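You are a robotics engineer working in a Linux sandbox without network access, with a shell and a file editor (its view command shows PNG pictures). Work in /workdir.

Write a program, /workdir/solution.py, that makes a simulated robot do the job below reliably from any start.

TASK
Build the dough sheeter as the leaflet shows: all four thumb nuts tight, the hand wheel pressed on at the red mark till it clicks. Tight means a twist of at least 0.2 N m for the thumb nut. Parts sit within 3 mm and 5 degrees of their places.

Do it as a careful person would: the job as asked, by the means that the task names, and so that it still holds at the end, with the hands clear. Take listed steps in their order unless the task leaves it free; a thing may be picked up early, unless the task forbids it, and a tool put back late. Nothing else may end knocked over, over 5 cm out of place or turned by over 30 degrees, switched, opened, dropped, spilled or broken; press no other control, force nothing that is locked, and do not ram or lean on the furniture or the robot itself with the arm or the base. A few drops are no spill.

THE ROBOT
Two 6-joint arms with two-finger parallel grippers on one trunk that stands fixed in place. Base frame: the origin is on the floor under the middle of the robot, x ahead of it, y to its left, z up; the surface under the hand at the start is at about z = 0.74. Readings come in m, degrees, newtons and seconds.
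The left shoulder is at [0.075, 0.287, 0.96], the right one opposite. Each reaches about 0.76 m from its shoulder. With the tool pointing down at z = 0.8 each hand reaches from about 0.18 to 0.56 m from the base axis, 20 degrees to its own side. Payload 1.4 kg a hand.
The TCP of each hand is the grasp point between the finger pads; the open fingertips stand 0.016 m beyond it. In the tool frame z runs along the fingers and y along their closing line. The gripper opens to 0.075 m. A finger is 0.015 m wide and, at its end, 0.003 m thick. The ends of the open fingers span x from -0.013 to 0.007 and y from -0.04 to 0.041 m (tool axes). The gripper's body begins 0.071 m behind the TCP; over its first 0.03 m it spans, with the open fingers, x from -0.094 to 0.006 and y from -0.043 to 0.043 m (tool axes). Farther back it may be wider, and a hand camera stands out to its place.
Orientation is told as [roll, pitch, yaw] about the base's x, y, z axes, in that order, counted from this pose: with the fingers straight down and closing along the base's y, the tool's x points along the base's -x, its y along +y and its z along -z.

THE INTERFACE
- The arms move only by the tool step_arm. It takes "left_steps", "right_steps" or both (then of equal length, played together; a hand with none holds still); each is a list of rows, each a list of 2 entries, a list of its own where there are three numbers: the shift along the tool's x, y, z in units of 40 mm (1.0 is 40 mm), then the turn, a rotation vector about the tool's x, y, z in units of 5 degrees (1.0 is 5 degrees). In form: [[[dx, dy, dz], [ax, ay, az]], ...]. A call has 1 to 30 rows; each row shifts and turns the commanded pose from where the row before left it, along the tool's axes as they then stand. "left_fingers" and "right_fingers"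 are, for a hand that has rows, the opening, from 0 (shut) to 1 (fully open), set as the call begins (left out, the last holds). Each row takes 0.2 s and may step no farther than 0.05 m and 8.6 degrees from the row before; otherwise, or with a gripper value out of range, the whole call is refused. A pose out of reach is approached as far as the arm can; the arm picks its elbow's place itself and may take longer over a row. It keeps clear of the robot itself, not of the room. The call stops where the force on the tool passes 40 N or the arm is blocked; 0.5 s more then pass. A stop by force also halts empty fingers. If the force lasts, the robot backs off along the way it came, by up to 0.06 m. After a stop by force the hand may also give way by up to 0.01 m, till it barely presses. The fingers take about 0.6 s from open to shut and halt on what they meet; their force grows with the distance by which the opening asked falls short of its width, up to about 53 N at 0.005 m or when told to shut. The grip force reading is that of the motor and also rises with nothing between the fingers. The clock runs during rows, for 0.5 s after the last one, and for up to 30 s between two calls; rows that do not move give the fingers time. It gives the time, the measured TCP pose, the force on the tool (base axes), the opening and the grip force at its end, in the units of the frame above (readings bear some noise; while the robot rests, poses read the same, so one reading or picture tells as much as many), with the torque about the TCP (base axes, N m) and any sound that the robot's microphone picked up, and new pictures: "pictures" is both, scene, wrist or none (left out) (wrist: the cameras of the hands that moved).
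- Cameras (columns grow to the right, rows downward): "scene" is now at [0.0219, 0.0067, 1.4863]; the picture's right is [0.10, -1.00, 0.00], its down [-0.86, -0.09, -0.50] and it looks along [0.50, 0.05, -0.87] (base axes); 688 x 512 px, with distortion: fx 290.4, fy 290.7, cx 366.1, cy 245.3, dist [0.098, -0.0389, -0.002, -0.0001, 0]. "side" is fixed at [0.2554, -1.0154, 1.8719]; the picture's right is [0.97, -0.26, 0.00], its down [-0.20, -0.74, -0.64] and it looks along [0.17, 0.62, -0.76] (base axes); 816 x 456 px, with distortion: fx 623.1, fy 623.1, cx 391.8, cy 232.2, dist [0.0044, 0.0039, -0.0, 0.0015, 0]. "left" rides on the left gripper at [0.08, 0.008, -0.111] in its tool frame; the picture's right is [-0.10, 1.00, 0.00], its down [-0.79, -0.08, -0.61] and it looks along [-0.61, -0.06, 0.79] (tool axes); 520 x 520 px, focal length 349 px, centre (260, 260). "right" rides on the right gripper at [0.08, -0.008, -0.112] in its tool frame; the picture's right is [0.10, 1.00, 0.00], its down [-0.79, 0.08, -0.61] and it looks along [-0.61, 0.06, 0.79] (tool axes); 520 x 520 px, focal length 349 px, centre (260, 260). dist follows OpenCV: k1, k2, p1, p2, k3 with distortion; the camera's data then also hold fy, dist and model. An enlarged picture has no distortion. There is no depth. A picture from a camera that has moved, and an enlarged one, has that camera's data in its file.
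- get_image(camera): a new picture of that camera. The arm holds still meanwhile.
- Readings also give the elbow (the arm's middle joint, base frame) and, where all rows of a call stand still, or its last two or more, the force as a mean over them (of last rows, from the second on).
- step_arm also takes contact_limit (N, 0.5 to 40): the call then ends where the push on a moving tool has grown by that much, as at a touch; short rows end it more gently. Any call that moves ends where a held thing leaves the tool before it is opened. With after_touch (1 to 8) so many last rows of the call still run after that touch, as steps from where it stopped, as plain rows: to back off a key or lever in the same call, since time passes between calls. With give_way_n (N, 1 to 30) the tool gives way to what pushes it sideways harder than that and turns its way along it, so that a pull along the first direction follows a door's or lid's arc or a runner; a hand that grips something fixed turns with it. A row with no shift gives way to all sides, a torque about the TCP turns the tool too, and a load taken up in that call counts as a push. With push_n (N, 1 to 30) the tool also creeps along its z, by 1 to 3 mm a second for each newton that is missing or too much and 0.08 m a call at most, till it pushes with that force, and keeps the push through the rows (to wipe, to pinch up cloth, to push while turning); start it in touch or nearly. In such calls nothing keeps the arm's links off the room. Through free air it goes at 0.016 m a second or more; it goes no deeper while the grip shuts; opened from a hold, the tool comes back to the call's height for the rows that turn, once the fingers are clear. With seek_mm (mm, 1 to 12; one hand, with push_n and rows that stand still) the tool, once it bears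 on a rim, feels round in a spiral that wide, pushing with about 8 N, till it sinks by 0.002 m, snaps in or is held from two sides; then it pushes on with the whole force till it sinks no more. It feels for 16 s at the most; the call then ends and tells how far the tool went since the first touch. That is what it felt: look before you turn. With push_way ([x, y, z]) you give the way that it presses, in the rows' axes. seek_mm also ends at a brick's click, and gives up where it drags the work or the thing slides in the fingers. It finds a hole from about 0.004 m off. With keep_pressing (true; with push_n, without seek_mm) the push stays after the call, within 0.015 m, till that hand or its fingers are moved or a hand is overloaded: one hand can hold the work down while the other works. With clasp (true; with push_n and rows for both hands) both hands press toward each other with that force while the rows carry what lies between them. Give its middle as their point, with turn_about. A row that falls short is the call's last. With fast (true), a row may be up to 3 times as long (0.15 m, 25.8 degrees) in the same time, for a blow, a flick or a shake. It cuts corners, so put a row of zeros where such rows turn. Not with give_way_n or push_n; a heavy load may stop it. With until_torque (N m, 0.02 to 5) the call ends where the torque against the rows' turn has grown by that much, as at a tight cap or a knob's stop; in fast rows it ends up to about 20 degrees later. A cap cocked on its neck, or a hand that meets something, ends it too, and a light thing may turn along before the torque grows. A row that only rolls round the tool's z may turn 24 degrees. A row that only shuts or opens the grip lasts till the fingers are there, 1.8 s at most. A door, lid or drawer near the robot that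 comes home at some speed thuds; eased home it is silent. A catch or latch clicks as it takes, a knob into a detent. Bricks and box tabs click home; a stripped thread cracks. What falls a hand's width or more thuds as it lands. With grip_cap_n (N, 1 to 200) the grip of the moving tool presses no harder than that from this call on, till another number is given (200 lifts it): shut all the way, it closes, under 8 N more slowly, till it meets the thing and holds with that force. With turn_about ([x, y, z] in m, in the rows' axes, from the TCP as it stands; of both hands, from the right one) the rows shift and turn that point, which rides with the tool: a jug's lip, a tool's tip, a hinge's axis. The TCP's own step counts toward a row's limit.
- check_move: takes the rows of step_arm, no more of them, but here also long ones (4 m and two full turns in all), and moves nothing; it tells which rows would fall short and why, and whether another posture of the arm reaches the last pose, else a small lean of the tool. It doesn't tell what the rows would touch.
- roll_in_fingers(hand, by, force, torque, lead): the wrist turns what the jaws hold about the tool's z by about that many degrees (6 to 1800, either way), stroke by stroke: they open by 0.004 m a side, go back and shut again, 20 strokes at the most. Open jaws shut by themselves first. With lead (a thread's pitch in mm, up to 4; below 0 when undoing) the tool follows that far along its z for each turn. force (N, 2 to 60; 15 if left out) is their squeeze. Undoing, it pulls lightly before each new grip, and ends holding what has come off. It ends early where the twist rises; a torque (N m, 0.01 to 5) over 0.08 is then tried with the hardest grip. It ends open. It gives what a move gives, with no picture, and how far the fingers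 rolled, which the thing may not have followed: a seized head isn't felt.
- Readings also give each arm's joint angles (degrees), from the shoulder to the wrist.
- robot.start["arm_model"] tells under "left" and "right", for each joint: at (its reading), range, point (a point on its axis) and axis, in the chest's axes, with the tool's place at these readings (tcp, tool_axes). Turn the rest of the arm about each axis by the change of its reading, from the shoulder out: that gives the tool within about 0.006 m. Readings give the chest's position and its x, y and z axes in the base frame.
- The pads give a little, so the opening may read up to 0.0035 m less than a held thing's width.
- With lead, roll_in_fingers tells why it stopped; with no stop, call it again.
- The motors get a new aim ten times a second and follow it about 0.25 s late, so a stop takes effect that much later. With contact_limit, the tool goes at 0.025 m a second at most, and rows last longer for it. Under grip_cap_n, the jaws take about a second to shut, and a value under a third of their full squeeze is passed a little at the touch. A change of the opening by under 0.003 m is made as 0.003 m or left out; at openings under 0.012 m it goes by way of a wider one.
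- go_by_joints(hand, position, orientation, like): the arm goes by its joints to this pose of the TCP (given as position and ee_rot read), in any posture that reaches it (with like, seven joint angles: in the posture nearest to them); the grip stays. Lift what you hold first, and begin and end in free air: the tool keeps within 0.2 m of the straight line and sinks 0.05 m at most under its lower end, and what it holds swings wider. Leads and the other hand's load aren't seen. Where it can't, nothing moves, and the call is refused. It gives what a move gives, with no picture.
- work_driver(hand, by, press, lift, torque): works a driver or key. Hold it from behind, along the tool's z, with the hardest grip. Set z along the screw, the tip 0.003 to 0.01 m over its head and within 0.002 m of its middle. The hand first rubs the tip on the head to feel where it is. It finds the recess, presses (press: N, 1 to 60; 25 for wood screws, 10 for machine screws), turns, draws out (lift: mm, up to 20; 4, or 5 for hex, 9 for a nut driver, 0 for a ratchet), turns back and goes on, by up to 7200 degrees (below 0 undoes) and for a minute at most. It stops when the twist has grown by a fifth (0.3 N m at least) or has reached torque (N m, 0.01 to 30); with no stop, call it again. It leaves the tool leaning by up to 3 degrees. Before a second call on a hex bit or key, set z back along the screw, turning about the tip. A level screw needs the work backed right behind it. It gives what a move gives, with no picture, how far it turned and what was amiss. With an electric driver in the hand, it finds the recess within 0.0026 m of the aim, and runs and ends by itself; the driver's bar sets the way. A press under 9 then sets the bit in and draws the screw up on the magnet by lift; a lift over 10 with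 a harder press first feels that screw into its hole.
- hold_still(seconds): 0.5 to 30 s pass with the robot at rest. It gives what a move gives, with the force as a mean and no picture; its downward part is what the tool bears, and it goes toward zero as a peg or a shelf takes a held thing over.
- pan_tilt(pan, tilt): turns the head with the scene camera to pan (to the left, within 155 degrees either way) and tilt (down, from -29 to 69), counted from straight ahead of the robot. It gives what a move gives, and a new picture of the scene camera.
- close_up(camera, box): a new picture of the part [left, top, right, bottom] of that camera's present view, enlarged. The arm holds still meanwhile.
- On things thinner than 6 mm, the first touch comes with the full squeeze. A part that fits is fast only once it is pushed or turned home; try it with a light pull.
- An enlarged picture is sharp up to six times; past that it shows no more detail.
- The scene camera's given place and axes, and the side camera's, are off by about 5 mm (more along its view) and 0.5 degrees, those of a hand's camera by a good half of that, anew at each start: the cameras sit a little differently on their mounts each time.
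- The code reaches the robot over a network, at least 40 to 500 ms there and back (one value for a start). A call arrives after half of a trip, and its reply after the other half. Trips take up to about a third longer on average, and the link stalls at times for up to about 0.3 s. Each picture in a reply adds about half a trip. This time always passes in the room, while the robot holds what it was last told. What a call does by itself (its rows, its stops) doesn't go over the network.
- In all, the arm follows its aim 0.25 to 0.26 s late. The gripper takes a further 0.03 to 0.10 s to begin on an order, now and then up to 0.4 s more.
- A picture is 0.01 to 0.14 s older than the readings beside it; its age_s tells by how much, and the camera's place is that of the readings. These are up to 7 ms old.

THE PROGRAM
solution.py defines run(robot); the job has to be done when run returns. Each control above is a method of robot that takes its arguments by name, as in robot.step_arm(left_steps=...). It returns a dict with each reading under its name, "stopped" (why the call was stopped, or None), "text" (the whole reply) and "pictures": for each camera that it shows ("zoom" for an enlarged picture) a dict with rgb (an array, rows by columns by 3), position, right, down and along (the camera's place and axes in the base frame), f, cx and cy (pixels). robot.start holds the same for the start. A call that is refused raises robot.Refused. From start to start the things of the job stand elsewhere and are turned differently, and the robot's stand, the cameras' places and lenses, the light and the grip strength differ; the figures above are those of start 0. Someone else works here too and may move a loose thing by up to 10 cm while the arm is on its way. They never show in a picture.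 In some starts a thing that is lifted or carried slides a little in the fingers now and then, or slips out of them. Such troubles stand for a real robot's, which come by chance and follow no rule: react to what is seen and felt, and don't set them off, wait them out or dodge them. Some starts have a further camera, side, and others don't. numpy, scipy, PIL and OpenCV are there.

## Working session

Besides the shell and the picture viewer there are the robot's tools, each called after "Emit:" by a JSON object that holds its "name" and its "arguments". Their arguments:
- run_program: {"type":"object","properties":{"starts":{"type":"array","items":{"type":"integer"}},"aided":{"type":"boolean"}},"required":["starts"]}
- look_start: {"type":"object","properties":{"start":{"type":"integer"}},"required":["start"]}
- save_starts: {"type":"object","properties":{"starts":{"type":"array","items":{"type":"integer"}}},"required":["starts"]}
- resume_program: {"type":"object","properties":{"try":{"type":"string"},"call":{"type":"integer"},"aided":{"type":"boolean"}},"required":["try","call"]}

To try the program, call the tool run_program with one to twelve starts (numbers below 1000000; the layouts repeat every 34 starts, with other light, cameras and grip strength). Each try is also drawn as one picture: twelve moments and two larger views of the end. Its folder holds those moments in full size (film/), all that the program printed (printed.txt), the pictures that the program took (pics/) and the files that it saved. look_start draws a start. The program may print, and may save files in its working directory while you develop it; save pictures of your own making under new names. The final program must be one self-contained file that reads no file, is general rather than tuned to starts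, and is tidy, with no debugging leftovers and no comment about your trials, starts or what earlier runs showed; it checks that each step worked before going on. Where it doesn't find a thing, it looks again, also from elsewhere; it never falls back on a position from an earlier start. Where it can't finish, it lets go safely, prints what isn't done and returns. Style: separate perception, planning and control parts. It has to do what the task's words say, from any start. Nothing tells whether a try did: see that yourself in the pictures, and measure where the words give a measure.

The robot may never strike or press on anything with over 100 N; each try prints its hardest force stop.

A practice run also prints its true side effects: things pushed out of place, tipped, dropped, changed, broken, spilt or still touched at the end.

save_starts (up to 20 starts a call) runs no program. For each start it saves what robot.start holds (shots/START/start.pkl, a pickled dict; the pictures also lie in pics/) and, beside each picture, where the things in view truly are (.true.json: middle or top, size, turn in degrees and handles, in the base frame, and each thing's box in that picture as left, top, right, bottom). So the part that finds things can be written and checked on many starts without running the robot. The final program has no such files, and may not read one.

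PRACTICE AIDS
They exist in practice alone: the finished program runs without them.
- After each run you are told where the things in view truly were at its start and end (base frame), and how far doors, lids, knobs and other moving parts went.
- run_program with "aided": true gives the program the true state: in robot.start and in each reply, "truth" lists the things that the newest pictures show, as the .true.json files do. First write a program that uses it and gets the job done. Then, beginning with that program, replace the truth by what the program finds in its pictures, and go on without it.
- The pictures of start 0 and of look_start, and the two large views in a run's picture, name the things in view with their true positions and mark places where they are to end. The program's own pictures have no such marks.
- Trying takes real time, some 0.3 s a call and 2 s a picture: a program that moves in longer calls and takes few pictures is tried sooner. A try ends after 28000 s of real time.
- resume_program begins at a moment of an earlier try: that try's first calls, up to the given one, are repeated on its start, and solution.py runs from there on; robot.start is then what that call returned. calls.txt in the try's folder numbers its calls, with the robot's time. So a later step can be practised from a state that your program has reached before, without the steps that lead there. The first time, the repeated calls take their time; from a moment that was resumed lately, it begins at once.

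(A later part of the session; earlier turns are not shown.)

```bash
cd /workdir; cat src/j_steps.py
```

```text
# ======================================================================================
# The job
# ======================================================================================

SEATED_TORQUE, LEAST_TORQUE, TIGHT_TORQUE, TIGHTENING_STEP = 0.13, 0.25, 0.4, 5 * DEG
SHAFT_END = 19 * MM
MOST_MOVES, MOST_SETBACKS, EASY_PULL = 30, 7, 4
PECK, PECK_GAP = 10 * MM, 3.5 * MM
PECK_SPOTS = [[(0, 0)] + [(1.8 * MM, a) for a in (0, 180, 60, 240, 120, 300)],
              [(3.3 * MM, a) for a in (0, 180, 30, 210, 150, 330, 60, 240, 120, 300, 90, 270)],
              [(1.6 * MM, a) for a in (30, 210, 150, 330, 90, 270)]]


class Job(Workshop):
    """The steps of the leaflet, and what is done when one of them goes wrong."""

    def peck_around(self, arm, way, spots):
        """From just short of where the held part met something, tries the tool at spots across way; tells if it went in."""
        start = arm.pose[:3, 3]
        for k, spot in enumerate(spots):
            aside = spot - arm.pose[:3, 3]
            arm.peck(way, PECK * (k > 0), aside - (aside @ way) * way, PECK)
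            if (arm.pose[:3, 3] - start) @ way > (PECK + PECK_GAP) / 2 + 0.5 * MM:
                return True
        arm.nudge(-PECK / 2 * way, 2)
        return False

    def work_in(self, arm, goal, way, meets, stop):
        """Brings the held part along way till it is short of goal by stop; its counterpart begins short of goal by meets.

        Gives the goal, put right across way by where the part has gone in.
        """
        def miss():
            return (arm.pose @ arm.grip - goal)[:3, 3]

        def is_in():
            return -miss() @ way < (meets + stop) / 2

        for spots in PECK_SPOTS:
            self.align(arm, shifted(goal, -(meets + 4 * MM) * way))
            arm.glide(shifted(goal, -stop * way) @ inverse(arm.grip), 0.15, contact_limit=15)
            view = self.look(arm)
            if not is_in():
                ray = unit((arm.pose @ arm.grip - view.pose)[:3, 3])
                deeper = np.clip(-miss() @ way - meets + 0.5 * MM, -2 * MM, 2 * MM) / max(ray @ way, 0.6)
                middle, across = arm.pose[:3, 3] - miss() - deeper * ray, unit(ray - (ray @ way) * way)
                arm.settle(shifted(arm.pose, -PECK_GAP * way), 0.8 * MM, 2)
                if not self.peck_around(arm, way, [middle + radius * rot_of(angle * DEG * way) @ across for radius, angle in spots]):
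                    continue
                self.look(arm)
            if is_in():
                return shifted(goal, miss() - (miss() @ way) * way)
            arm.glide(shifted(arm.pose, -PECK * way))
        raise Setback('the part does not go in')

    def lower_onto(self, arm, seat, leg):
        """Lowers the held part onto its studs or pins, or into its notches."""
        part = arm.part
        top = {'board': PIN_TOP, 'plain': 68, 'drive': 112}.get(part.kind, STUD_TOP)
        meets = self.world.base.at[2] + top * MM - leg.goal[2, 3]
        self.travel(arm, arm.model.joints_for(shifted(leg.goal, seat.entry) @ inverse(arm.grip))[0])
        if seat.entry[2] > meets + 0.02:
            self.look(arm)
            arm.glide(shifted(leg.goal, (meets + 8 * MM) * UP) @ inverse(arm.grip))
        first, *deeper = [h for h in (meets - 11 * MM, meets - 45 * MM) if h > leg.drop + 4 * MM] + [leg.drop]
        goal = self.work_in(arm, leg.goal, -UP, meets, first)
        for stop in deeper:
            for _ in range(3):
                stopped = arm.glide(shifted(goal, stop * UP) @ inverse(arm.grip), 0.15, contact_limit=15)
                self.look(arm)
                if not stopped and (arm.pose @ arm.grip - goal)[2, 3] < stop + 5 * MM:
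                    break
        self.let_go(arm, min(self.world.base.pose @ seat.poses, key=lambda pose: gap_between(pose, goal)[1]), 'mounted')
        self.lift(arm)
        if self.look(arm).shares.get(part, 0) < FOUND_SHARE:
            self.check_seated(part)

    def check_seated(self, part):
        """Has the head take a look at a part that was let go over its seat."""
        for arm in self.arms.values():
            self.park(arm)
        view = self.head_view(part.at, 0.21)
        if place_camera(view, self.world.standing(), (), HeadEye.DOUBT) and view.shares.get(part, 1) < FOUND_SHARE:
            part.state = 'lost'
            raise Setback('the part is not in its seat')

    def tighten(self, arm, nut, angle):
        """With the hardest grip, turns a nut on by small steps, by that angle at most; gives the twist that it took."""
        arm.set_opening(0)
        torques = [0.0]
        while len(torques) * TIGHTENING_STEP < angle and np.mean(torques[-2:]) < TIGHT_TORQUE:
            if len(torques) > 3 and max(torques) < SEATED_TORQUE:
                break
            arm.turn_about(nut.at, -TIGHTENING_STEP)
            torques.append(arm.reads('torque')[2])
        arm.set_opening(NUT_OPENING)
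        return np.convolve(torques, (0.5, 0.5)).max()

    def screw_down(self, nut, seat):
        """Runs a nut that sits on its stud down with a light grip, stroke by stroke, and tightens it."""
        top = (self.world.base.pose @ seat.poses[0])[:3, 3]
        stroke = plan_stroke(self.planner(nut), top, self.busy)
        if stroke is None:
            raise Setback('no hand can turn the nut')
        arm = self.use(stroke.hand)

        def arc(first, last, sink=0.0):
            angles = span(first, last, 20 * DEG)
            return np.array([frame(nut.at - sink * k / (len(angles) - 1) * UP, rot_z(-a)) @ stroke.start for k, a in enumerate(angles)])

        for pose in arc(stroke.angle, 0)[[0, -1]]:
            self.hover(arm, pose, (0.025, 0.015), NUT_OPENING)
            self.look(arm)
        arm.glide(arc(0, 0)[0], 0.2)
        self.look(arm)
        arm.settle(arc(0, 0)[0], 0.7 * MM, 2)
        descent, run, twists = THREAD_PITCH * stroke.angle / (2 * np.pi), top[2] - nut.at[2], []
        while run < 1.6 * THREAD_LENGTH:
            sink = np.clip(THREAD_LENGTH - run, 0, descent)
            stopped = arm.twirl(arc(0, stroke.angle, sink), NUT_PINCH)
            if stopped or arm.reads('grasp_force') < 5:
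                raise Setback(stopped or 'the fingers miss the nut')
            nut.pose, run = shifted(nut.pose, -sink * UP), run + descent
            seated = arm.reads('torque')[2] > SEATED_TORQUE or run > 1.1 * THREAD_LENGTH
            arm.twirl(arc(stroke.angle, 0), NUT_OPENING)
            if seated and run > 0.7 * THREAD_LENGTH:
                arm.settle(arc(0, 0)[0], 0.7 * MM, 2)
                twists.append(self.tighten(arm, nut, min(stroke.angle, 50 * DEG)))
                if twists[-1] > 0.85 * TIGHT_TORQUE or sum(twist > LEAST_TORQUE for twist in twists) > 1:
                    nut.pose = frame(top - THREAD_LENGTH * UP, nut.pose[:3, :3])
                    self.lift(arm)
                    return self.look(arm)
                arm.settle(arc(0, 0)[0], 0.7 * MM, 3)
        raise Setback('the nut does not get tight')

    def press_on(self, arm, seat, leg):
        """Slides the held wheel onto the shaft and presses till it clicks."""
        entry = self.world.base.pose[:3, :3] @ seat.entry
        way = -unit(entry)
        self.travel(arm, arm.model.joints_for(shifted(leg.goal, entry) @ inverse(arm.grip))[0])
        goal = self.work_in(arm, leg.goal, way, SHAFT_END, 7 * MM)
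        self.link.heard = ''
        for _ in range(3):
            arm.glide(goal @ inverse(arm.grip), 0.1)
            pushes = 0
            while pushes < 20 and not self.link.heard:
                pushes += 1
                if arm.nudge(2 * MM * way, rests=1):
                    pushes = 0
                    break
            if pushes:
                arm.nudge(-2 * MM * way, pushes)
            if self.link.heard:
                break
        else:
            raise Setback('the wheel does not click')
        self.look(arm)
        arm.settle(goal @ inverse(arm.grip), 0.7 * MM, 2)
        self.let_go(arm, leg.goal, 'mounted', FINGER_GAP)
        arm.glide(shifted(arm.pose, -0.035 * way))
        self.look(arm)

    def carry_out(self, part, leg, seat):
        """Takes a part and brings it where the leg ends."""
        arm = self.use(leg.hand)
        try:
            if not self.take(arm, part, leg):
                return
            if not leg.final:
                self.put_down(arm, leg.goal)
            elif seat.kind == 'wheel':
                self.press_on(arm, seat, arm.leg)
            else:
                self.lower_onto(arm, seat, arm.leg)
        except Setback:
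            if part.state != 'lost':
                part.failures.append(leg)
            raise

    def free(self, part):
        """Draws a part that no hand can take to where one can, or first moves away a loose part that is in the way."""
        pull = plan_pull(self.planner(part))
        if pull is None or pull.cost > EASY_PULL:
            move = plan_clearing(self.world, self.models, part, pull.cost if pull else np.inf)
            if move:
                return self.carry_out(*move, None)
        if pull is None:
            raise Setback('no hand gets at the part')
        self.drag(part, pull)

    def advance(self, seat):
        """Brings a part one leg nearer to its seat; one that has fallen goes first."""
        parts = self.world.of_kind(seat.kind, 'loose')
        parts = [part for part in parts if part.askew] or parts
        if not parts:
            raise Setback('the part is not to be seen')
        legs = [(part, leg) for part in parts for leg in [self.planner(part).next_leg(seat)] if leg]
        if legs:
            self.carry_out(*min(legs, key=lambda pair: pair[1].cost), seat)
        elif any(np.isfinite(self.planner(parts[0]).mounts(hand, seat)[0]).any() for hand in SIDE):
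            self.free(min(parts, key=lambda part: min(np.linalg.norm(part.at - arm_root(hand)) for hand in SIDE)))
        else:
            raise Setback('no hand gets at the seat')

    def withdraw(self):
        """Puts back what a hand still holds and takes the hands clear."""
        for arm in self.arms.values():
            if arm.part:
                self.lift(arm)
                self.put_down(arm, arm.leg.lying)
            elif not self.is_parked(arm):
                if arm.opening > 3 * MM and arm.reads('grasp_force') > 10:
                    arm.set_opening(arm.opening + FINGER_GAP)
                self.lift(arm)
            self.park(arm)

    def complete(self, seat):
        """Does one step of the leaflet, with fresh looks and new tries where it goes wrong; tells if it is done."""
        before, setbacks, upset = self.world.assembly(), 0, False
        for _ in range(MOST_MOVES):
            try:
                if upset:
                    self.withdraw()
                    self.survey(seat if len(self.world.assembly()) == len(before) else None)
                    upset = False
                placed = [part for part in self.world.assembly() if part not in before]
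                if not placed:
                    self.advance(seat)
                    continue
                if seat.kind == 'nut':
                    self.screw_down(placed[0], seat)
                return True
            except Setback as setback:
                print(f'{seat.name}: {setback}')
                setbacks, upset = setbacks + 1, True
                if setbacks > MOST_SETBACKS:
                    break
        return False

    def prepare(self):
        """Finds the base and all parts; what the head does not find is looked for with the hands."""
        self.clear_view()
        self.survey()
        if self.world.unseen():
            self.survey()
        if not self.world.of_kind('base'):
            raise Setback('the base is not to be seen')
        for kind, count in self.world.unseen().items():
            for _ in range(count):
                self.world.add(kind, self.world.base.pose).state = 'lost'
        if self.world.lost():
            self.survey()

    def finish(self):
        """Leaves the hands empty and clear."""
        for _ in range(3):
            try:
                return self.withdraw()
            except Setback as setback:
                print(f'taking the hands clear: {setback}')


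def run(robot):
    job, steps = Job(robot), leaflet_steps()
    undone = list(steps)
    try:
        job.prepare()
        for seat in steps:
            if job.complete(seat):
                undone = [other for other in undone if other is not seat]
            elif seat.kind != 'nut':
                break
    except Setback as setback:
        print(setback)
    job.finish()
    print('Not done: ' + ', '.join(seat.name for seat in undone) if undone else 'The sheeter is built.')
```

```bash
cd /workdir; cat src/g_plan.py
```

```text
# ======================================================================================
# Planning: free space, grasps, and the way of a part to its seat
# ======================================================================================

class Terrain:
    """Height maps of what stands on the table, one for each of several margins."""

    CELL = 2 * MM
    CORNER, CELLS = np.array([-0.1, -0.9]), np.array([560, 930])
    MARGINS = np.array([0, 2, 4, 6, 10, 16]) * MM
    MARGIN_COSTS = np.array([4, 1.6, 0.7, 0.3, 0.1, 0])

    def __init__(self, parts):
        top = np.zeros(self.CELLS.prod(), np.float32)
        for part in parts:
            points = carry(part.pose, part.shape.skin)
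            np.maximum.at(top, self.cells(points), points[:, 2].astype(np.float32))
        top, maps = top.reshape(self.CELLS), []
        for k in range(int(round(self.MARGINS[-1] / self.CELL)) + 1):
            if np.isclose(self.MARGINS, k * self.CELL).any():
                maps.append(top.ravel() + np.float32(k * self.CELL))
            top = cv2.dilate(top, cv2.getStructuringElement(cv2.MORPH_CROSS if k % 2 else cv2.MORPH_RECT, (3, 3)))
        self.maps = np.array(maps)

    def cells(self, points):
        cell = np.clip(((points[..., :2] - self.CORNER) / self.CELL).astype(np.int32), 0, self.CELLS - 1)
        return cell[..., 0] * self.CELLS[1] + cell[..., 1]

    def lifts(self, points):
        """How far each set of points has to rise to keep each of the margins."""
        cells, heights = self.cells(points), points[..., 2].astype(np.float32)
        return np.stack([(top[cells] - heights).max(-1) for top in self.maps], -1)

    def hand_lifts(self, model, q, opening, load=None):
        """The same for an arm at sets of joint angles; only its fingers and its load may come near the table."""
        chain, hand = model.chain(q), hand_points(model.hand, int(round(opening / MM)))
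        local = hand if load is None else np.vstack([hand, load])
        points = local @ chain.tool[:, :3, :3].transpose(0, 2, 1) + chain.tool[:, None, :3, 3]
        elbow, knuckle, centre = (chain.pivots[:, k] for k in (2, 3, 4))
        links = np.stack([centre, knuckle, (2 * knuckle + elbow) / 3, (knuckle + 2 * elbow) / 3], 1)
        links = (links[:, :, None] + 0.045 * BALL).reshape(len(q), -1, 3)
        lowest = np.minimum(points[:, :len(hand)][:, hand[:, 2] < -0.04, 2].min(1), links[..., 2].min(1))
        table = TABLE_Z + np.maximum(2 * MM + self.MARGINS - lowest[:, None], -points[:, :len(hand), 2].min(1)[:, None])
        return np.maximum(self.lifts(np.concatenate([points, links], 1)), table)


def joint_path(waypoints, step):
    pieces = [np.linspace(a, b, max(1, int(np.ceil(np.abs(b - a).max() / step))), endpoint=False)
              for a, b in zip(waypoints, waypoints[1:])]
    return np.vstack(pieces + [waypoints[-1]])


def plan_route(model, terrain, start, end, opening, load=None):
    """Joint waypoints from start to end; the arm swings up about its shoulder as far as it takes to stay clear."""
    def raised(q, angle):
        return np.clip(q + angle * DEG * np.array([0, -1, 0, 1, 0, 0]), JOINT_LOW + 3 * DEG, JOINT_HIGH - 3 * DEG) if angle else q

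    def margins(q):
        level = (terrain.hand_lifts(model, q, opening, load) <= 0).sum(1)
        return np.r_[-MM, Terrain.MARGINS][level]

    ends = np.array([start, end])
    at_ends, places = margins(ends), model.chain(ends).tool[:, :3, 3]
    best = np.inf, None
    for a, b in sorted(itertools.product((0, 3, 6, 10, 15, 22, 32), repeat=2), key=lambda pair: sum(pair) + max(pair)):
        waypoints = [start, raised(start, a), raised(end, b), end]
        q = joint_path(waypoints, 1.5 * DEG)
        tool = model.chain(q).tool
        away = np.linalg.norm(tool[:, None, :3, 3] - places, axis=2)
        wanted = np.minimum((at_ends + np.maximum(away - 0.015, 0) * 0.15).min(1), 10 * MM)
        kept = margins(q)
        short = (wanted - 1.9 * MM - kept).max() if (kept >= 0)[away.min(1) > 0.01].all() else np.inf
        if load is not None:
            heights = (load @ tool[:, 2, :3].T + tool[:, 2, 3]).min(0) - TABLE_Z
            short = max(short, (np.minimum(min(heights[0], heights[-1]) - MM, 12 * MM) - heights).max())
        if short <= 0:
            return waypoints
        best = min(best, (short, waypoints), key=lambda result: result[0])
    return best[1]


# A grasp: the tool's pose in the part's frame, the width between the pads, a cost, and whether it is firm enough to mount by.
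Grasp = collections.namedtuple('Grasp', 'pose width cost firm')
FINGER_GAP, RELEASE_GAP = 14 * MM, 7 * MM
TILTS, STEEP_TILTS = (-20, -10, 0, 10, 18, 25, 31, 36, 41), (-45, -30, -10, 10, 25, 36, 41, 45)
PAD = np.array([(x, 0, z) for z in range(-20, 17) for x in range(int(np.interp(z, (-20, 1, 16), (-34, -17, -4))), 9)]) * MM


def pinch(x, y, low, high, yaw, tilt):
    """The tool's pose with its lowest point at height low, and the middle of the pads' part below high over x, y (mm)."""
    rot = tool_turned(yaw * DEG, tilt * DEG)
    pad = PAD @ rot.T
    lowest = pad[:, 2].min()
    middle = pad[pad[:, 2] - lowest <= (high - low) * MM].mean(0)
    return frame((x * MM - middle[0], y * MM - middle[1], low * MM - lowest), rot)


@functools.lru_cache(None)
def grasps_of(kind):
    found = []

    def add(places, low, high, width, yaws=(0, 180), tilts=TILTS, firm=True, lean=0):
        for (x, y, cost), yaw, tilt in itertools.product(places, yaws, tilts):
            pose = frame(rot=rot_x(lean * DEG)) @ pinch(x, y, low, high, yaw, tilt)
            hand = hand_points('left', round(min(width + FINGER_GAP / MM, FULL_OPENING / MM)))
            if SHAPES[kind].distance(carry(pose, hand[hand[:, 2] < 0])).min() > 3 * MM:
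                found.append(Grasp(pose, width * MM, cost + 0.4 * (tilt / 30) ** 2 + 0.6 * (lean / 30) ** 2, firm))

    if kind == 'block':
        add([(-16, 0, 0), (16, 0, 0), (-27, 0, 0.8), (27, 0, 0.8)], 20, 36, 24)
        add([(-24, 0, 1.5), (24, 0, 1.5)], 25, 36, 32.2, (-90, 90), STEEP_TILTS, firm=False)
    elif kind in ('spacer', 'clamp'):
        add([(0, 0, 0), (-13, 0, 0.6), (13, 0, 0.6)], *((1.3, 8) if kind == 'spacer' else (3.5, 16)), 24)
    elif kind == 'board':
        add([(0, 0, 0), (-12, 0, 0.4), (12, 0, 0.4)], 1.3, 8, 58)
        for end in (-81, 81):
            add([(end, 0, 1), (end, -14, 1.5), (end, 14, 1.5)], 9.3, 18, 7.8, (-90, 90), STEEP_TILTS, firm=False)
    elif kind == 'guard':
        add([(0, 0, 0), (-15, 0, 0.6), (15, 0, 0.6)], 8, 27, 15.8)
    elif kind in ('plain', 'drive'):
        for lean in (-20, -10, 0, 10, 20):
            add([(0, 0, 0), (-12, 0, 0.6), (12, 0, 0.6)], -9, 5, 40, tilts=(-15, 0, 12, 22, 30), lean=lean)
    elif kind == 'nut':
        add([(0, 0, 0)], 3.5, 14, 26.2, (0,))
    elif kind == 'wheel':
        add([(0, 0, 0)], 12.5, 25, 27, range(0, 360, 15), (-30, -20, -10, 0, 10, 20, 30, 38))
    return found


# Where the pads can bear on a part that lies askew: the closing axis, the width, and the middles' x, y and z (mm).
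GRIP_SITES = {'block': [(1, 24, (-28, -17, 17, 28), (0,), (9, 18, 27)), (0, 32.2, (-24, 24), (-5, 0, 5), (30,)), (2, 36, (-17, 17), (-6, 6), (18,))],
              'spacer': [(1, 24, (-32, -15, 0, 15, 32), (0,), (1.5, 6.5)), (2, 8, (-35, -15, 0, 15, 35), (-6, 6), (4,))],
              'clamp': [(1, 24, (-32, -15, 0, 15, 32), (0,), (5, 11)), (2, 16, (-35, -15, 0, 15, 35), (-6, 6), (8,))],
              'board': [(1, 58, (-40, 0, 40), (0,), (1.5, 6.5)), (0, 7.8, (-81, 81), (-20, 0, 20), (13.5,)), (2, 8, (0,), (-22, 22), (4,))],
              'guard': [(1, 15.8, (-25, 0, 25), (0,), (14, 21)), (2, 3.8, (-60, 0, 60), (-35, 35), (2,))],
              'nut': [(1, 26.2, (0,), (0,), (6, 9, 12))],
              'plain': [(1, 40, (-60, -30, 30, 60), (0,), (-3,))], 'drive': [(1, 40, (-60, -30, 30, 60), (0,), (-3,))], 'wheel': []}
PAD_MIDDLE = np.array([2, 0, 11]) * MM


@functools.lru_cache(None)
def all_round_grasps(kind):
    """Grasps from all sides, for turning a part over or freeing it."""
    found, shape = [], SHAPES[kind]
    for axis, width, *places in GRIP_SITES[kind]:
        hand = hand_points('left', round(min(width + FINGER_GAP / MM, FULL_OPENING / MM)))
        hand = hand[hand[:, 2] > -0.06]
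        for place, sign, angle in itertools.product(itertools.product(*places), (-1, 1), range(0, 360, 6)):
            rot = turn_between(np.eye(3)[1], np.eye(3)[axis]) @ rot_y(angle * DEG) @ rot_z((sign - 1) * 90 * DEG)
            pose = frame(np.array(place) * MM, rot) @ frame(-PAD_MIDDLE)
            if (shape.distance(carry(pose, hand)) - 1.5 * MM * (hand[:, 2] < 0)).min() > 1.5 * MM:
                found.append(Grasp(pose, width * MM, 1 + np.linalg.norm(np.array(place) * MM - shape.middle) / 0.06, False))
    return found


def way_out(poses):
    """The most upward direction in which open fingers at these poses slide off what lies between them."""
    return unit(UP - poses[..., 2:3, 1] * poses[..., :3, 1])


# A seat: the poses on the base that a part may end in, the way (base axes) to where it waits before it goes in,
# how far above the seat it may be let go, to slide down the studs, and by which angles it may lean then.
Seat = collections.namedtuple('Seat', 'name kind poses entry drop leans')
THREAD_LENGTH, THREAD_PITCH = 8 * MM, 1.25 * MM


def seat(name, kind, at, yaw, alike, entry, drop=0, leans=(0,)):
    pose = frame(np.array(at) * MM, rot_z(yaw * DEG))
    return Seat(name, kind, np.array([pose @ other for other in alike]), np.array(entry) * MM, drop * MM, np.array(leans))


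def seated_pose(base, seat, part):
    """The pose of the seat that a part has, if it is in that seat."""
    pairs = itertools.product(base.pose @ seat.poses, part.pose @ ALIKE[part.kind])
    return next((a for a, b in pairs if np.abs(a - b)[:3, 3].max() < 3.5 * MM and np.abs(a - b)[:3, :3].max() < 0.1), None)


def leaflet_steps():
    """The seats in the leaflet's order; the red mark lies on the base's -y side."""
    either = spins(2, (0, 180))
    rolled = spins(0, range(-40, 41, 10))

    def on_studs(name, kind, height, drop):
        return [seat(f'{name} {where}', kind, (0, side * STUD_Y, height), 0, either, (0, 0, STUD_TOP + 9 - height), drop)
                for side, where in ((1, 'away from the red mark'), (-1, 'at the red mark'))]

    upright = [frame(rot=rot_x(90 * DEG)) @ spin for spin in spins(2, range(-90, 270, 15))]
    return [*on_studs('lower bearing block', 'block', 12, 40),
            seat('plain roller', 'plain', (0, 0, 40), -90, [a @ b for a in either for b in rolled], (0, 0, 106)),
            *[seat(f'{where} dough board', 'board', (side * POST_X, 0, POST_TOP), 90, either, (0, 0, 24), 2, range(-15, 16, 3))
              for side, where in ((1, 'far'), (-1, 'near'))],
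            *on_studs('gap spacer', 'spacer', 48, 32), *on_studs('upper bearing block', 'block', 56, 8),
            seat('drive roller', 'drive', (0, 0, 84), -90, rolled, (0, 0, 62)),
            *on_studs('clamp bar', 'clamp', 92, 14),
            seat('roller guard', 'guard', (0, 0, 108), 90, either, (0, 0, 30)),
            *[seat(f'thumb nut {k + 1}', 'nut', (a * STUD_X, b * STUD_Y, 120), 0, spins(2, range(0, 360, 15)), (0, 0, 18), 2)
              for k, (a, b) in enumerate(((1, 1), (-1, -1), (1, -1), (-1, 1)))],
            seat('hand wheel', 'wheel', (0, -130, 84), 0, upright, (0, -32, 0))]


# One leg of a part's way: a hand takes it by a grasp and brings it to goal, its seat or else a spot on the table.
Leg = collections.namedtuple('Leg', 'cost hand grasp lying goal drop final')
LIFT = 35 * MM
ROOM = 0.12


class Planner:
    """Chooses hands and grasps for bringing one part to its seat, straight or by way of a free spot on the table."""

    def __init__(self, world, models, part, without=None):
        self.world, self.models, self.part = world, models, part
        self.terrain = Terrain([other for other in world.standing(but=part) if other is not without])
        self.grasps = grasps_of(part.kind) + (all_round_grasps(part.kind) if part.state == 'loose' and part.askew else [])
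        self.poses = np.array([grasp.pose for grasp in self.grasps])
        self.widths = np.array([grasp.width for grasp in self.grasps])
        self.costs = np.array([grasp.cost for grasp in self.grasps])

    def reach_costs(self, hand, poses, *shifts, least=ROOM):
        room = np.minimum.reduce([self.models[hand].joints_for(poses + frame(shift) - np.eye(4))[1] for shift in ((0, 0, 0),) + shifts])
        room = np.minimum(room, 1)
        return np.where(room > least, 2 * (1 - room) ** 3 + 0.25 * (1 / np.maximum(room, ROOM) - 1), np.inf)

    def crowd_costs(self, hand, poses, openings, drop=0.0):
        """What it costs to have the hand so near to other things, and how far above the poses it had best stop."""
        costs, drops = np.full(len(poses), np.inf), np.zeros(len(poses))
        q = self.models[hand].joints_for(poses)[0]
        openings = np.minimum(openings, FULL_OPENING)
        for opening in np.unique(openings):
            for rows in np.array_split(np.flatnonzero(openings == opening), len(poses) // 200 + 1):
                if len(rows):
                    lifts = np.maximum(self.terrain.hand_lifts(self.models[hand], q[rows], opening), 0)
                    each = np.where(lifts <= drop, Terrain.MARGIN_COSTS + lifts / 0.02, np.inf)
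                    costs[rows], drops[rows] = each.min(1), lifts[np.arange(len(rows)), each.argmin(1)]
        return costs, drops

    def picks(self, hand, lying):
        """For each grasp, the cost of taking the part where it lies so, and the part's pose that this goes by."""
        alike = lying @ spins(2, range(0, 360, 15) if self.part.kind == 'nut' else [0])
        poses = alike[:, None] @ self.poses
        slope = np.abs(poses[..., 2, 1])
        costs = np.where(slope < 0.65, self.reach_costs(hand, poses, LIFT * UP), np.inf)
        k, g = np.nonzero(np.isfinite(costs))
        costs[k, g] += self.crowd_costs(hand, poses[k, g], self.widths[g] + FINGER_GAP)[0]
        k, g = np.nonzero(np.isfinite(costs) & (slope > 0.1))
        above = frames(poses[k, g, :3, 3] + 0.025 * way_out(poses[k, g]), poses[k, g, :3, :3])
        costs[k, g] += self.crowd_costs(hand, above, self.widths[g] + FINGER_GAP)[0] + slope[k, g]
        return costs.min(0) + self.costs + self.grudges(hand), alike[costs.argmin(0)]

    def grudges(self, hand):
        """Extra costs for grasps like those that have failed on this part."""
        costs = np.zeros(len(self.poses))
        for failed in self.part.failures:
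            if failed.hand == hand:
                costs += 0.5 + 2.5 * (np.abs(self.poses - failed.grasp.pose)[:, :3, :3].max((1, 2)) < 0.15)
        return costs

    def mounts(self, hand, seat):
        """For each grasp, the cost of mounting the part by it, the pose that it gets, and the height to let it go at."""
        leaning = frames(np.outer(np.tan(np.abs(seat.leans) * DEG), 13 * MM * UP), turns_about(0, seat.leans * DEG))
< truncated lines 262-274 >
...le at which the part would lie well clear of other things and of the table's edge."""
        places = [(x, y) for x in np.arange(0.2, 0.66, 0.02) for y in np.arange(-0.5, 0.72, 0.02)
                  if cv2.pointPolygonTest(self.world.outline, (x, y), True) > 0.025 + np.abs(self.part.shape.high[:2]).min()]
        spots = np.array([flat(x, y, yaw) for x, y in places for yaw in np.arange(0, 360, 22.5) * DEG])
        skin = self.part.shape.sparse_skin
        skin = skin[skin[:, 2] < skin[:, 2].min() + 4 * MM]
        points = skin @ spots[:, :3, :3].transpose(0, 2, 1) + spots[:, None, :3, 3]
        clear = (self.terrain.maps[-2][self.terrain.cells(points)] < TABLE_Z).all(1)
        edge = np.array([cv2.pointPolygonTest(self.world.outline, tuple(map(float, spot[:2, 3] + way * spot[:2, 0])), True)
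                         for spot in spots[clear] for way in (self.part.shape.low[0], self.part.shape.high[0])])
        return spots[clear][edge.reshape(-1, 2).min(1) > 0.015]

    def lays(self, rot, tips=(0,)):
        """For each grasp, the cost and the pose with which the part can be laid on the table on the face that rot gives.

        It may be let go tipped by one of the angles tips.
        """
        kind = self.part.kind
        tipped = [(abs(tip), grounded(kind, turns_about(axis, tip * DEG) @ rot)) for tip in tips for axis in range(1 + bool(tip))]
        alike = ALIKE[kind][::max(len(ALIKE[kind]) // 4, 1)]
        poses = all_of(np.array([pose for _, pose in tipped]), alike)
        tools, hand = poses[:, None] @ self.poses, hand_points('left', 50)
        hand = hand[(np.abs(hand[:, 1]) < 26 * MM) & (hand[:, 1] > 20 * MM) | (hand[:, 0] > 0.06)]
        heights = tools[..., 2, :3].astype(np.float32) @ hand.T.astype(np.float32) + tools[..., 2, 3:].astype(np.float32)
        body = heights[..., hand[:, 2] < -0.04].min(-1)
        costs = np.where((heights.min(-1) > 0.3 * MM) & (body > 4 * MM) & (np.abs(tools[..., 2, 1]) < 0.1), 0.008 / np.maximum(body, MM), np.inf)
        costs += 0.08 * np.repeat([tip for tip, _ in tipped], len(alike))[:, None]
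        return costs.min(0), poses[costs.argmin(0)]

    def spot_costs(self, spots, usable, lays, count=10):
        """Rough costs of each spot with the best few grasps of each hand: (hand, grasp number, tool poses, costs)."""
        options = []
        for hand, costs in usable.items():
            costs = costs + lays[0]
            for g in np.argsort(costs)[:min(count, np.isfinite(costs).sum())]:
                poses = spots @ (lays[1][g] @ self.poses[g])
                options.append((hand, g, poses, self.reach_costs(hand, poses, LIFT * UP) + costs[g]))
        return options

    def refine(self, options, rows):
        """The best of the options at some of the spots, now with regard to the things around them."""
        costs = np.array([option[3][rows] for option in options])
        for row, (hand, g, poses, _) in zip(costs, options):
            open_ = np.isfinite(row)
            row[open_] += self.crowd_costs(hand, poses[rows][open_], np.full(open_.sum(), self.widths[g] + FINGER_GAP))[0]
        return costs.min(0), costs.argmin(0)

    def by_way_of_table(self, picks, onward, rot, shun=None):
        """The leg that lays the part, on the face that rot gives, on the spot from which it goes on best."""
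        spots = self.free_spots()
        if shun is not None:
            spots = spots[np.linalg.norm(spots[:, :2, 3] - shun[:2], axis=1) > 0.22]
        lays = self.lays(rot, (0,) if not self.part.askew else (0, -11, 11) if rot[2, 2] < 1 else (0, -11, 11, -22, 22))
        first = self.spot_costs(spots, {hand: pick[0] for hand, pick in picks.items()}, lays)
        second = self.spot_costs(spots, onward, self.lays(rot))
        if not first or not second:
            return None
        rough = np.min([option[3] for option in first], 0) + np.min([option[3] for option in second], 0)
        way = 1.5 * np.linalg.norm(spots[:, :2, 3] - self.part.at[:2], axis=1)
        tight = np.array([(top[self.terrain.cells(spots[:, :3, 3])] > TABLE_Z) for top in self.terrain.maps]).mean(0)
        order = np.argsort(rough + way + tight)[:np.isfinite(rough).sum()]
        rows = np.r_[order[:40], thinned(order[40:], 120)].astype(int)
        if not len(rows):
            return None
        (there, choice), (further, _) = self.refine(first, rows), self.refine(second, rows)
        costs = there + further + way[rows]
        best = np.argmin(costs)
        hand, g = first[choice[best]][:2]
        return Leg(costs[best] + 2, hand, self.grasps[g], picks[hand][1][g], spots[rows[best]] @ lays[1][g], 0, False)

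    def next_leg(self, seat, shun=None):
        """The first leg of the best way to the seat, or None where no hand can take the part.

        With shun, the leg only takes the part well away from that point.
        """
        picks = {hand: self.picks(hand, self.part.pose) for hand in SIDE}
        mounts = {hand: self.mounts(hand, seat) for hand in SIDE}
        legs = []
        for hand in SIDE if shun is None else ():
            (take, lying), (put, goals, drops) = picks[hand], mounts[hand]
            g = np.argmin(take + put)
            legs.append(Leg(take[g] + put[g], hand, self.grasps[g], lying[g], goals[g], drops[g], True))
        onward = {hand: mount[0] + self.costs for hand, mount in mounts.items()}
        least = min(costs.min() for costs in onward.values()) + min(pick[0].min() for pick in picks.values())
        if cheapest(legs) is None or cheapest(legs).cost > least + 2.5 and self.part.kind not in ('plain', 'drive'):
            legs.append(self.by_way_of_table(picks, onward, np.eye(3), shun))
        faces, turns = FACES[self.part.kind], nearest_rest(self.part.kind, self.part.pose)[0]
        for count in range(1, turns + 1):
            if cheapest(legs) is None:
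                nearer = np.min([self.lays(rot, (0, -11, 11))[0] for less, rot in faces if less < count], 0) + self.costs
                legs += [self.by_way_of_table(picks, dict.fromkeys(SIDE, nearer), rot, shun) for same, rot in faces if same == count]
        return cheapest(legs)


def cheapest(plans, limit=np.inf):
    return min((plan for plan in plans if plan and plan.cost < limit), key=lambda plan: plan.cost, default=None)


Glance = collections.namedtuple('Glance', 'cost hand joints')


def plan_glance(world, arms, point, height, eyes):
    """A posture, with the fingers above height, from which a hand's camera sees a point from another side than the eyes."""
    terrain, glances = Terrain(world.standing()), []
    rots = np.array([tool_turned(yaw * DEG, tilt * DEG) for yaw in range(0, 360, 20) for tilt in (-20, 0, 20, 40)])
    poses = np.vstack([frames(point - rots @ (0, 0, 1) * (height + more - point[2]) / -rots[:, 2:, 2], rots) for more in (0, 0.04, 0.08)])
    for hand, arm in arms.items():
        q, room = arm.model.joints_for(poses)
        rows = np.flatnonzero(room > 0.3)
        for k in rows[terrain.hand_lifts(arm.model, q[rows], FULL_OPENING)[:, -1] <= 0] if len(rows) else ():
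            eye, ball = (poses[k] @ arm.eye.mount)[:3, 3], point + 15 * MM * BALL[::4] * (1, 1, 0.3)
            hidden = np.any([part.shape.hides(carry(inverse(part.pose), eye), carry(inverse(part.pose), ball)) for part in world.standing()], 0)
            alike = max(unit(eye - point) @ unit(other - point) for other in eyes)
            cost = 4 * hidden.mean() + 8 * max(alike - 0.75, 0) + 8 * np.linalg.norm(eye - point) + 1 - min(room[k], 1) + 0.7 * (not arm.calibrated)
            glances.append(Glance(cost, hand, q[k]))
    return cheapest(glances)


# A stroke for screwing: the hand, the tool's pose on the nut at its start, and the angle by which it then turns clockwise.
Stroke = collections.namedtuple('Stroke', 'cost hand start angle')
NUT_OPENING, NUT_PINCH = 36 * MM, 24.4 * MM


def plan_stroke(planner, top, preferred):
    """The longest easy stroke with which a hand can turn the planner's nut down its stud, from the point top."""
    step, strokes = 10, []
    yaws = spins(2, range(0, -360, -step))
    for hand, grasp in itertools.product(SIDE, planner.grasps):
        poses = frame(top - THREAD_LENGTH * UP) @ yaws @ grasp.pose
        costs = planner.reach_costs(hand, poses, (THREAD_LENGTH + 0.015) * UP)
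        rows = np.flatnonzero(np.isfinite(costs))
        costs[rows] += planner.crowd_costs(hand, poses[rows], np.full(len(rows), NUT_OPENING))[0]
        costs = np.tile(costs, 2)
        for first, count in itertools.product(rows, range(4, 21, 2)):
            cost = costs[first:first + count + 1].max() + grasp.cost + 150 / (count * step) + 0.3 * (hand != preferred)
            strokes.append(Stroke(cost, hand, yaws[first] @ grasp.pose, count * step * DEG))
    return cheapest(strokes)


# A pull: the shut fingers are set down behind an edge of a part or on its top, with the tool at start, pressed down
# with a force and drawn along way; the part is then expected at goal.
Pull = collections.namedtuple('Pull', 'cost hand start press way goal')
PULL_STEP, PULL_STEPS = 10 * MM, 10
HOOK_PRESS, TOP_PRESS = 3, 8


def catches_on(planner, hand):
    """The ways in which the shut fingers can catch the planner's part: cost, tool pose, press, direction, point caught."""
    part, own = planner.part, Terrain([planner.part])
    skin = carry(part.pose, part.shape.sparse_skin)
    low, high = skin[:, :2].min(0) - 0.025, skin[:, :2].max(0) + 0.025
    tips = np.array([(x, y, TABLE_Z) for x in np.arange(low[0], high[0], 4 * MM) for y in np.arange(low[1], high[1], 4 * MM)])
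    tips = thinned(tips[own.maps[-1][own.cells(tips)] > TABLE_Z], 1000)
    tops = own.maps[0][own.cells(tips[:, None] + 6 * MM * BALL)]
    fingers = hand_points(hand, 0)[hand_points(hand, 0)[:, 2] > -0.03]
    outward = np.arctan2(*(part.at - arm_root(hand))[1::-1])
    for out, roll in itertools.product((15, 35, 44, 50, 54), (-95, 95)):
        rot = rot_z(outward) @ rot_y(-out * DEG) @ rot_z(roll * DEG) @ TOOL_DOWN
        points = fingers @ rot.T
        tip = points[points[:, 2] < points[:, 2].min() + 1.5 * MM].mean(0)
        points = tips[:, None] + points - tip
        rest = np.maximum(np.maximum(own.lifts(points), planner.terrain.lifts(points))[:, 1] - Terrain.MARGINS[1], 0)
        points[..., 2] += rest[:, None]
        poses = frames(tips - tip + rest[:, None] * UP, rot)
        costs = 0.3 * planner.reach_costs(hand, poses, least=0)
        on_top = (np.abs(tops - TABLE_Z - rest[:, None]).max(1) < MM) & (out <= 50)
        for turn in range(-180, 180, 30) if out < 20 else range(-45, 46, 15):
            way, across = rot_z(outward + np.pi + turn * DEG)[:, :2].T
            moved = [points + 0.01 * way + side * across for side in (0, -5 * MM, 5 * MM)]
            bites = [own.maps[0][own.cells(p)] - p[..., 2] for p in moved]
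            hooked = np.min([bite.max(1) for bite in bites], 0) > 3.5 * MM
            for k in np.flatnonzero(np.isfinite(costs) & hooked):
                yield costs[k] + 0.2 * abs(np.sin(turn * DEG)), poses[k], HOOK_PRESS, way, moved[0][k][bites[0][k] > MM].mean(0)
            for k in np.flatnonzero(np.isfinite(costs) & on_top & ~hooked & (turn == 0)):
                yield costs[k] + 1.5, poses[k], TOP_PRESS, way, tips[k]


def trailing(part, ways, catches):
    """The poses that a part takes step by step when it is drawn along the table by each of these points."""
    skin = carry(part.pose, part.shape.sparse_skin)
    centre = skin.mean(0)
    spread = np.linalg.norm((skin - centre)[:, :2], axis=1).mean() ** 2
    places, yaws, poses = np.tile(centre, (len(ways), 1)), np.zeros(len(ways)), []
    for _ in range(PULL_STEPS):
        levers = np.cross(UP, np.einsum('nij,nj->ni', turns_about(2, yaws), catches - centre))
        offside = (levers * ways).sum(1)
        turns = PULL_STEP * (offside - np.clip(offside, -3 * MM, 3 * MM)) / (spread + (levers ** 2).sum(1))
        places, yaws = places + PULL_STEP * ways - turns[:, None] * levers, yaws + turns
        poses.append(frames(places, turns_about(2, yaws)) @ shifted(part.pose, -centre))
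    return np.stack(poses, 1)


def plan_pull(planner):
    """The pull that best brings the planner's part to where a hand can take it."""
    part, terrain, pulls = planner.part, planner.terrain, []
    skin = thinned(part.shape.sparse_skin, 120)

    def crowding(poses):
        points = skin @ np.swapaxes(poses[..., :3, :3], -1, -2) + poses[..., None, :3, 3]
        return (terrain.lifts(points) > 0).mean(-1)

    for hand in SIDE:
        catches = thinned(np.array(list(catches_on(planner, hand)), object), 400)
        if not len(catches):
            continue
        ease, starts, presses, ways, points = (np.array(list(column)) for column in catches.T)
        goals = trailing(part, ways, points)
        turned = np.abs(np.arctan2(*np.moveaxis((goals @ inverse(part.pose))[..., 1::-1, 0], -1, 0)))
        crowd = crowding(goals)
        blocked = np.logical_or.accumulate((crowd > max(crowding(part.pose), 0.5)) | (turned > 50 * DEG), 1)
        k, n = np.nonzero(~blocked & (np.arange(PULL_STEPS) > 0))
        room = np.max([model.joints_for(goals[k, n, None] @ thinned(planner.poses, 40))[1].max(1) for model in planner.models.values()], 0)
        costs = ease[k] - np.minimum(room, 1.2) + 1.5 * crowd[k, n] + 0.06 * n + 0.5 * turned[k, n]
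        order = np.argsort(costs)
        for best in np.r_[order[:25], thinned(order[25:len(order) // 2], 45)].astype(int):
            way = ways[k[best]] * PULL_STEP * (n[best] + 1)
            path = np.array([shifted(starts[k[best]], share * way + 3 * MM * UP) for share in np.linspace(0, 1, 5)])
            cost = planner.reach_costs(hand, path[-1:], least=0)[0]
            if np.isfinite(cost):
                cost = costs[best] + 0.5 * planner.crowd_costs(hand, path, np.zeros(len(path)))[0].max()
            if np.isfinite(cost):
                cost += 0.4 * min(7, *(planner.picks(other, goals[k[best], n[best]])[0].min() for other in SIDE))
            pulls.append(Pull(cost, hand, starts[k[best]], int(presses[k[best]]), way, goals[k[best], n[best]]))
    return cheapest(pulls)


def plan_clearing(world, models, part, cost):
    """A loose part that keeps the hands from another one, which costs so much to pull, and a leg that takes it away."""
    others = [other for other in world.standing(but=part) if other.state == 'loose' and other.kind in GRIP_SITES]
    for other in sorted(others, key=lambda other: np.linalg.norm(other.at - part.at))[:3]:
        planner = Planner(world, models, part, without=other)
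        if any(np.isfinite(planner.picks(hand, part.pose)[0]).any() for hand in SIDE) or cheapest([plan_pull(planner)], cost - 2):
            leg = Planner(world, models, other).next_leg(next(seat for seat in leaflet_steps() if seat.kind == other.kind), part.at)
            if leg:
                return other, leg
    return None
```

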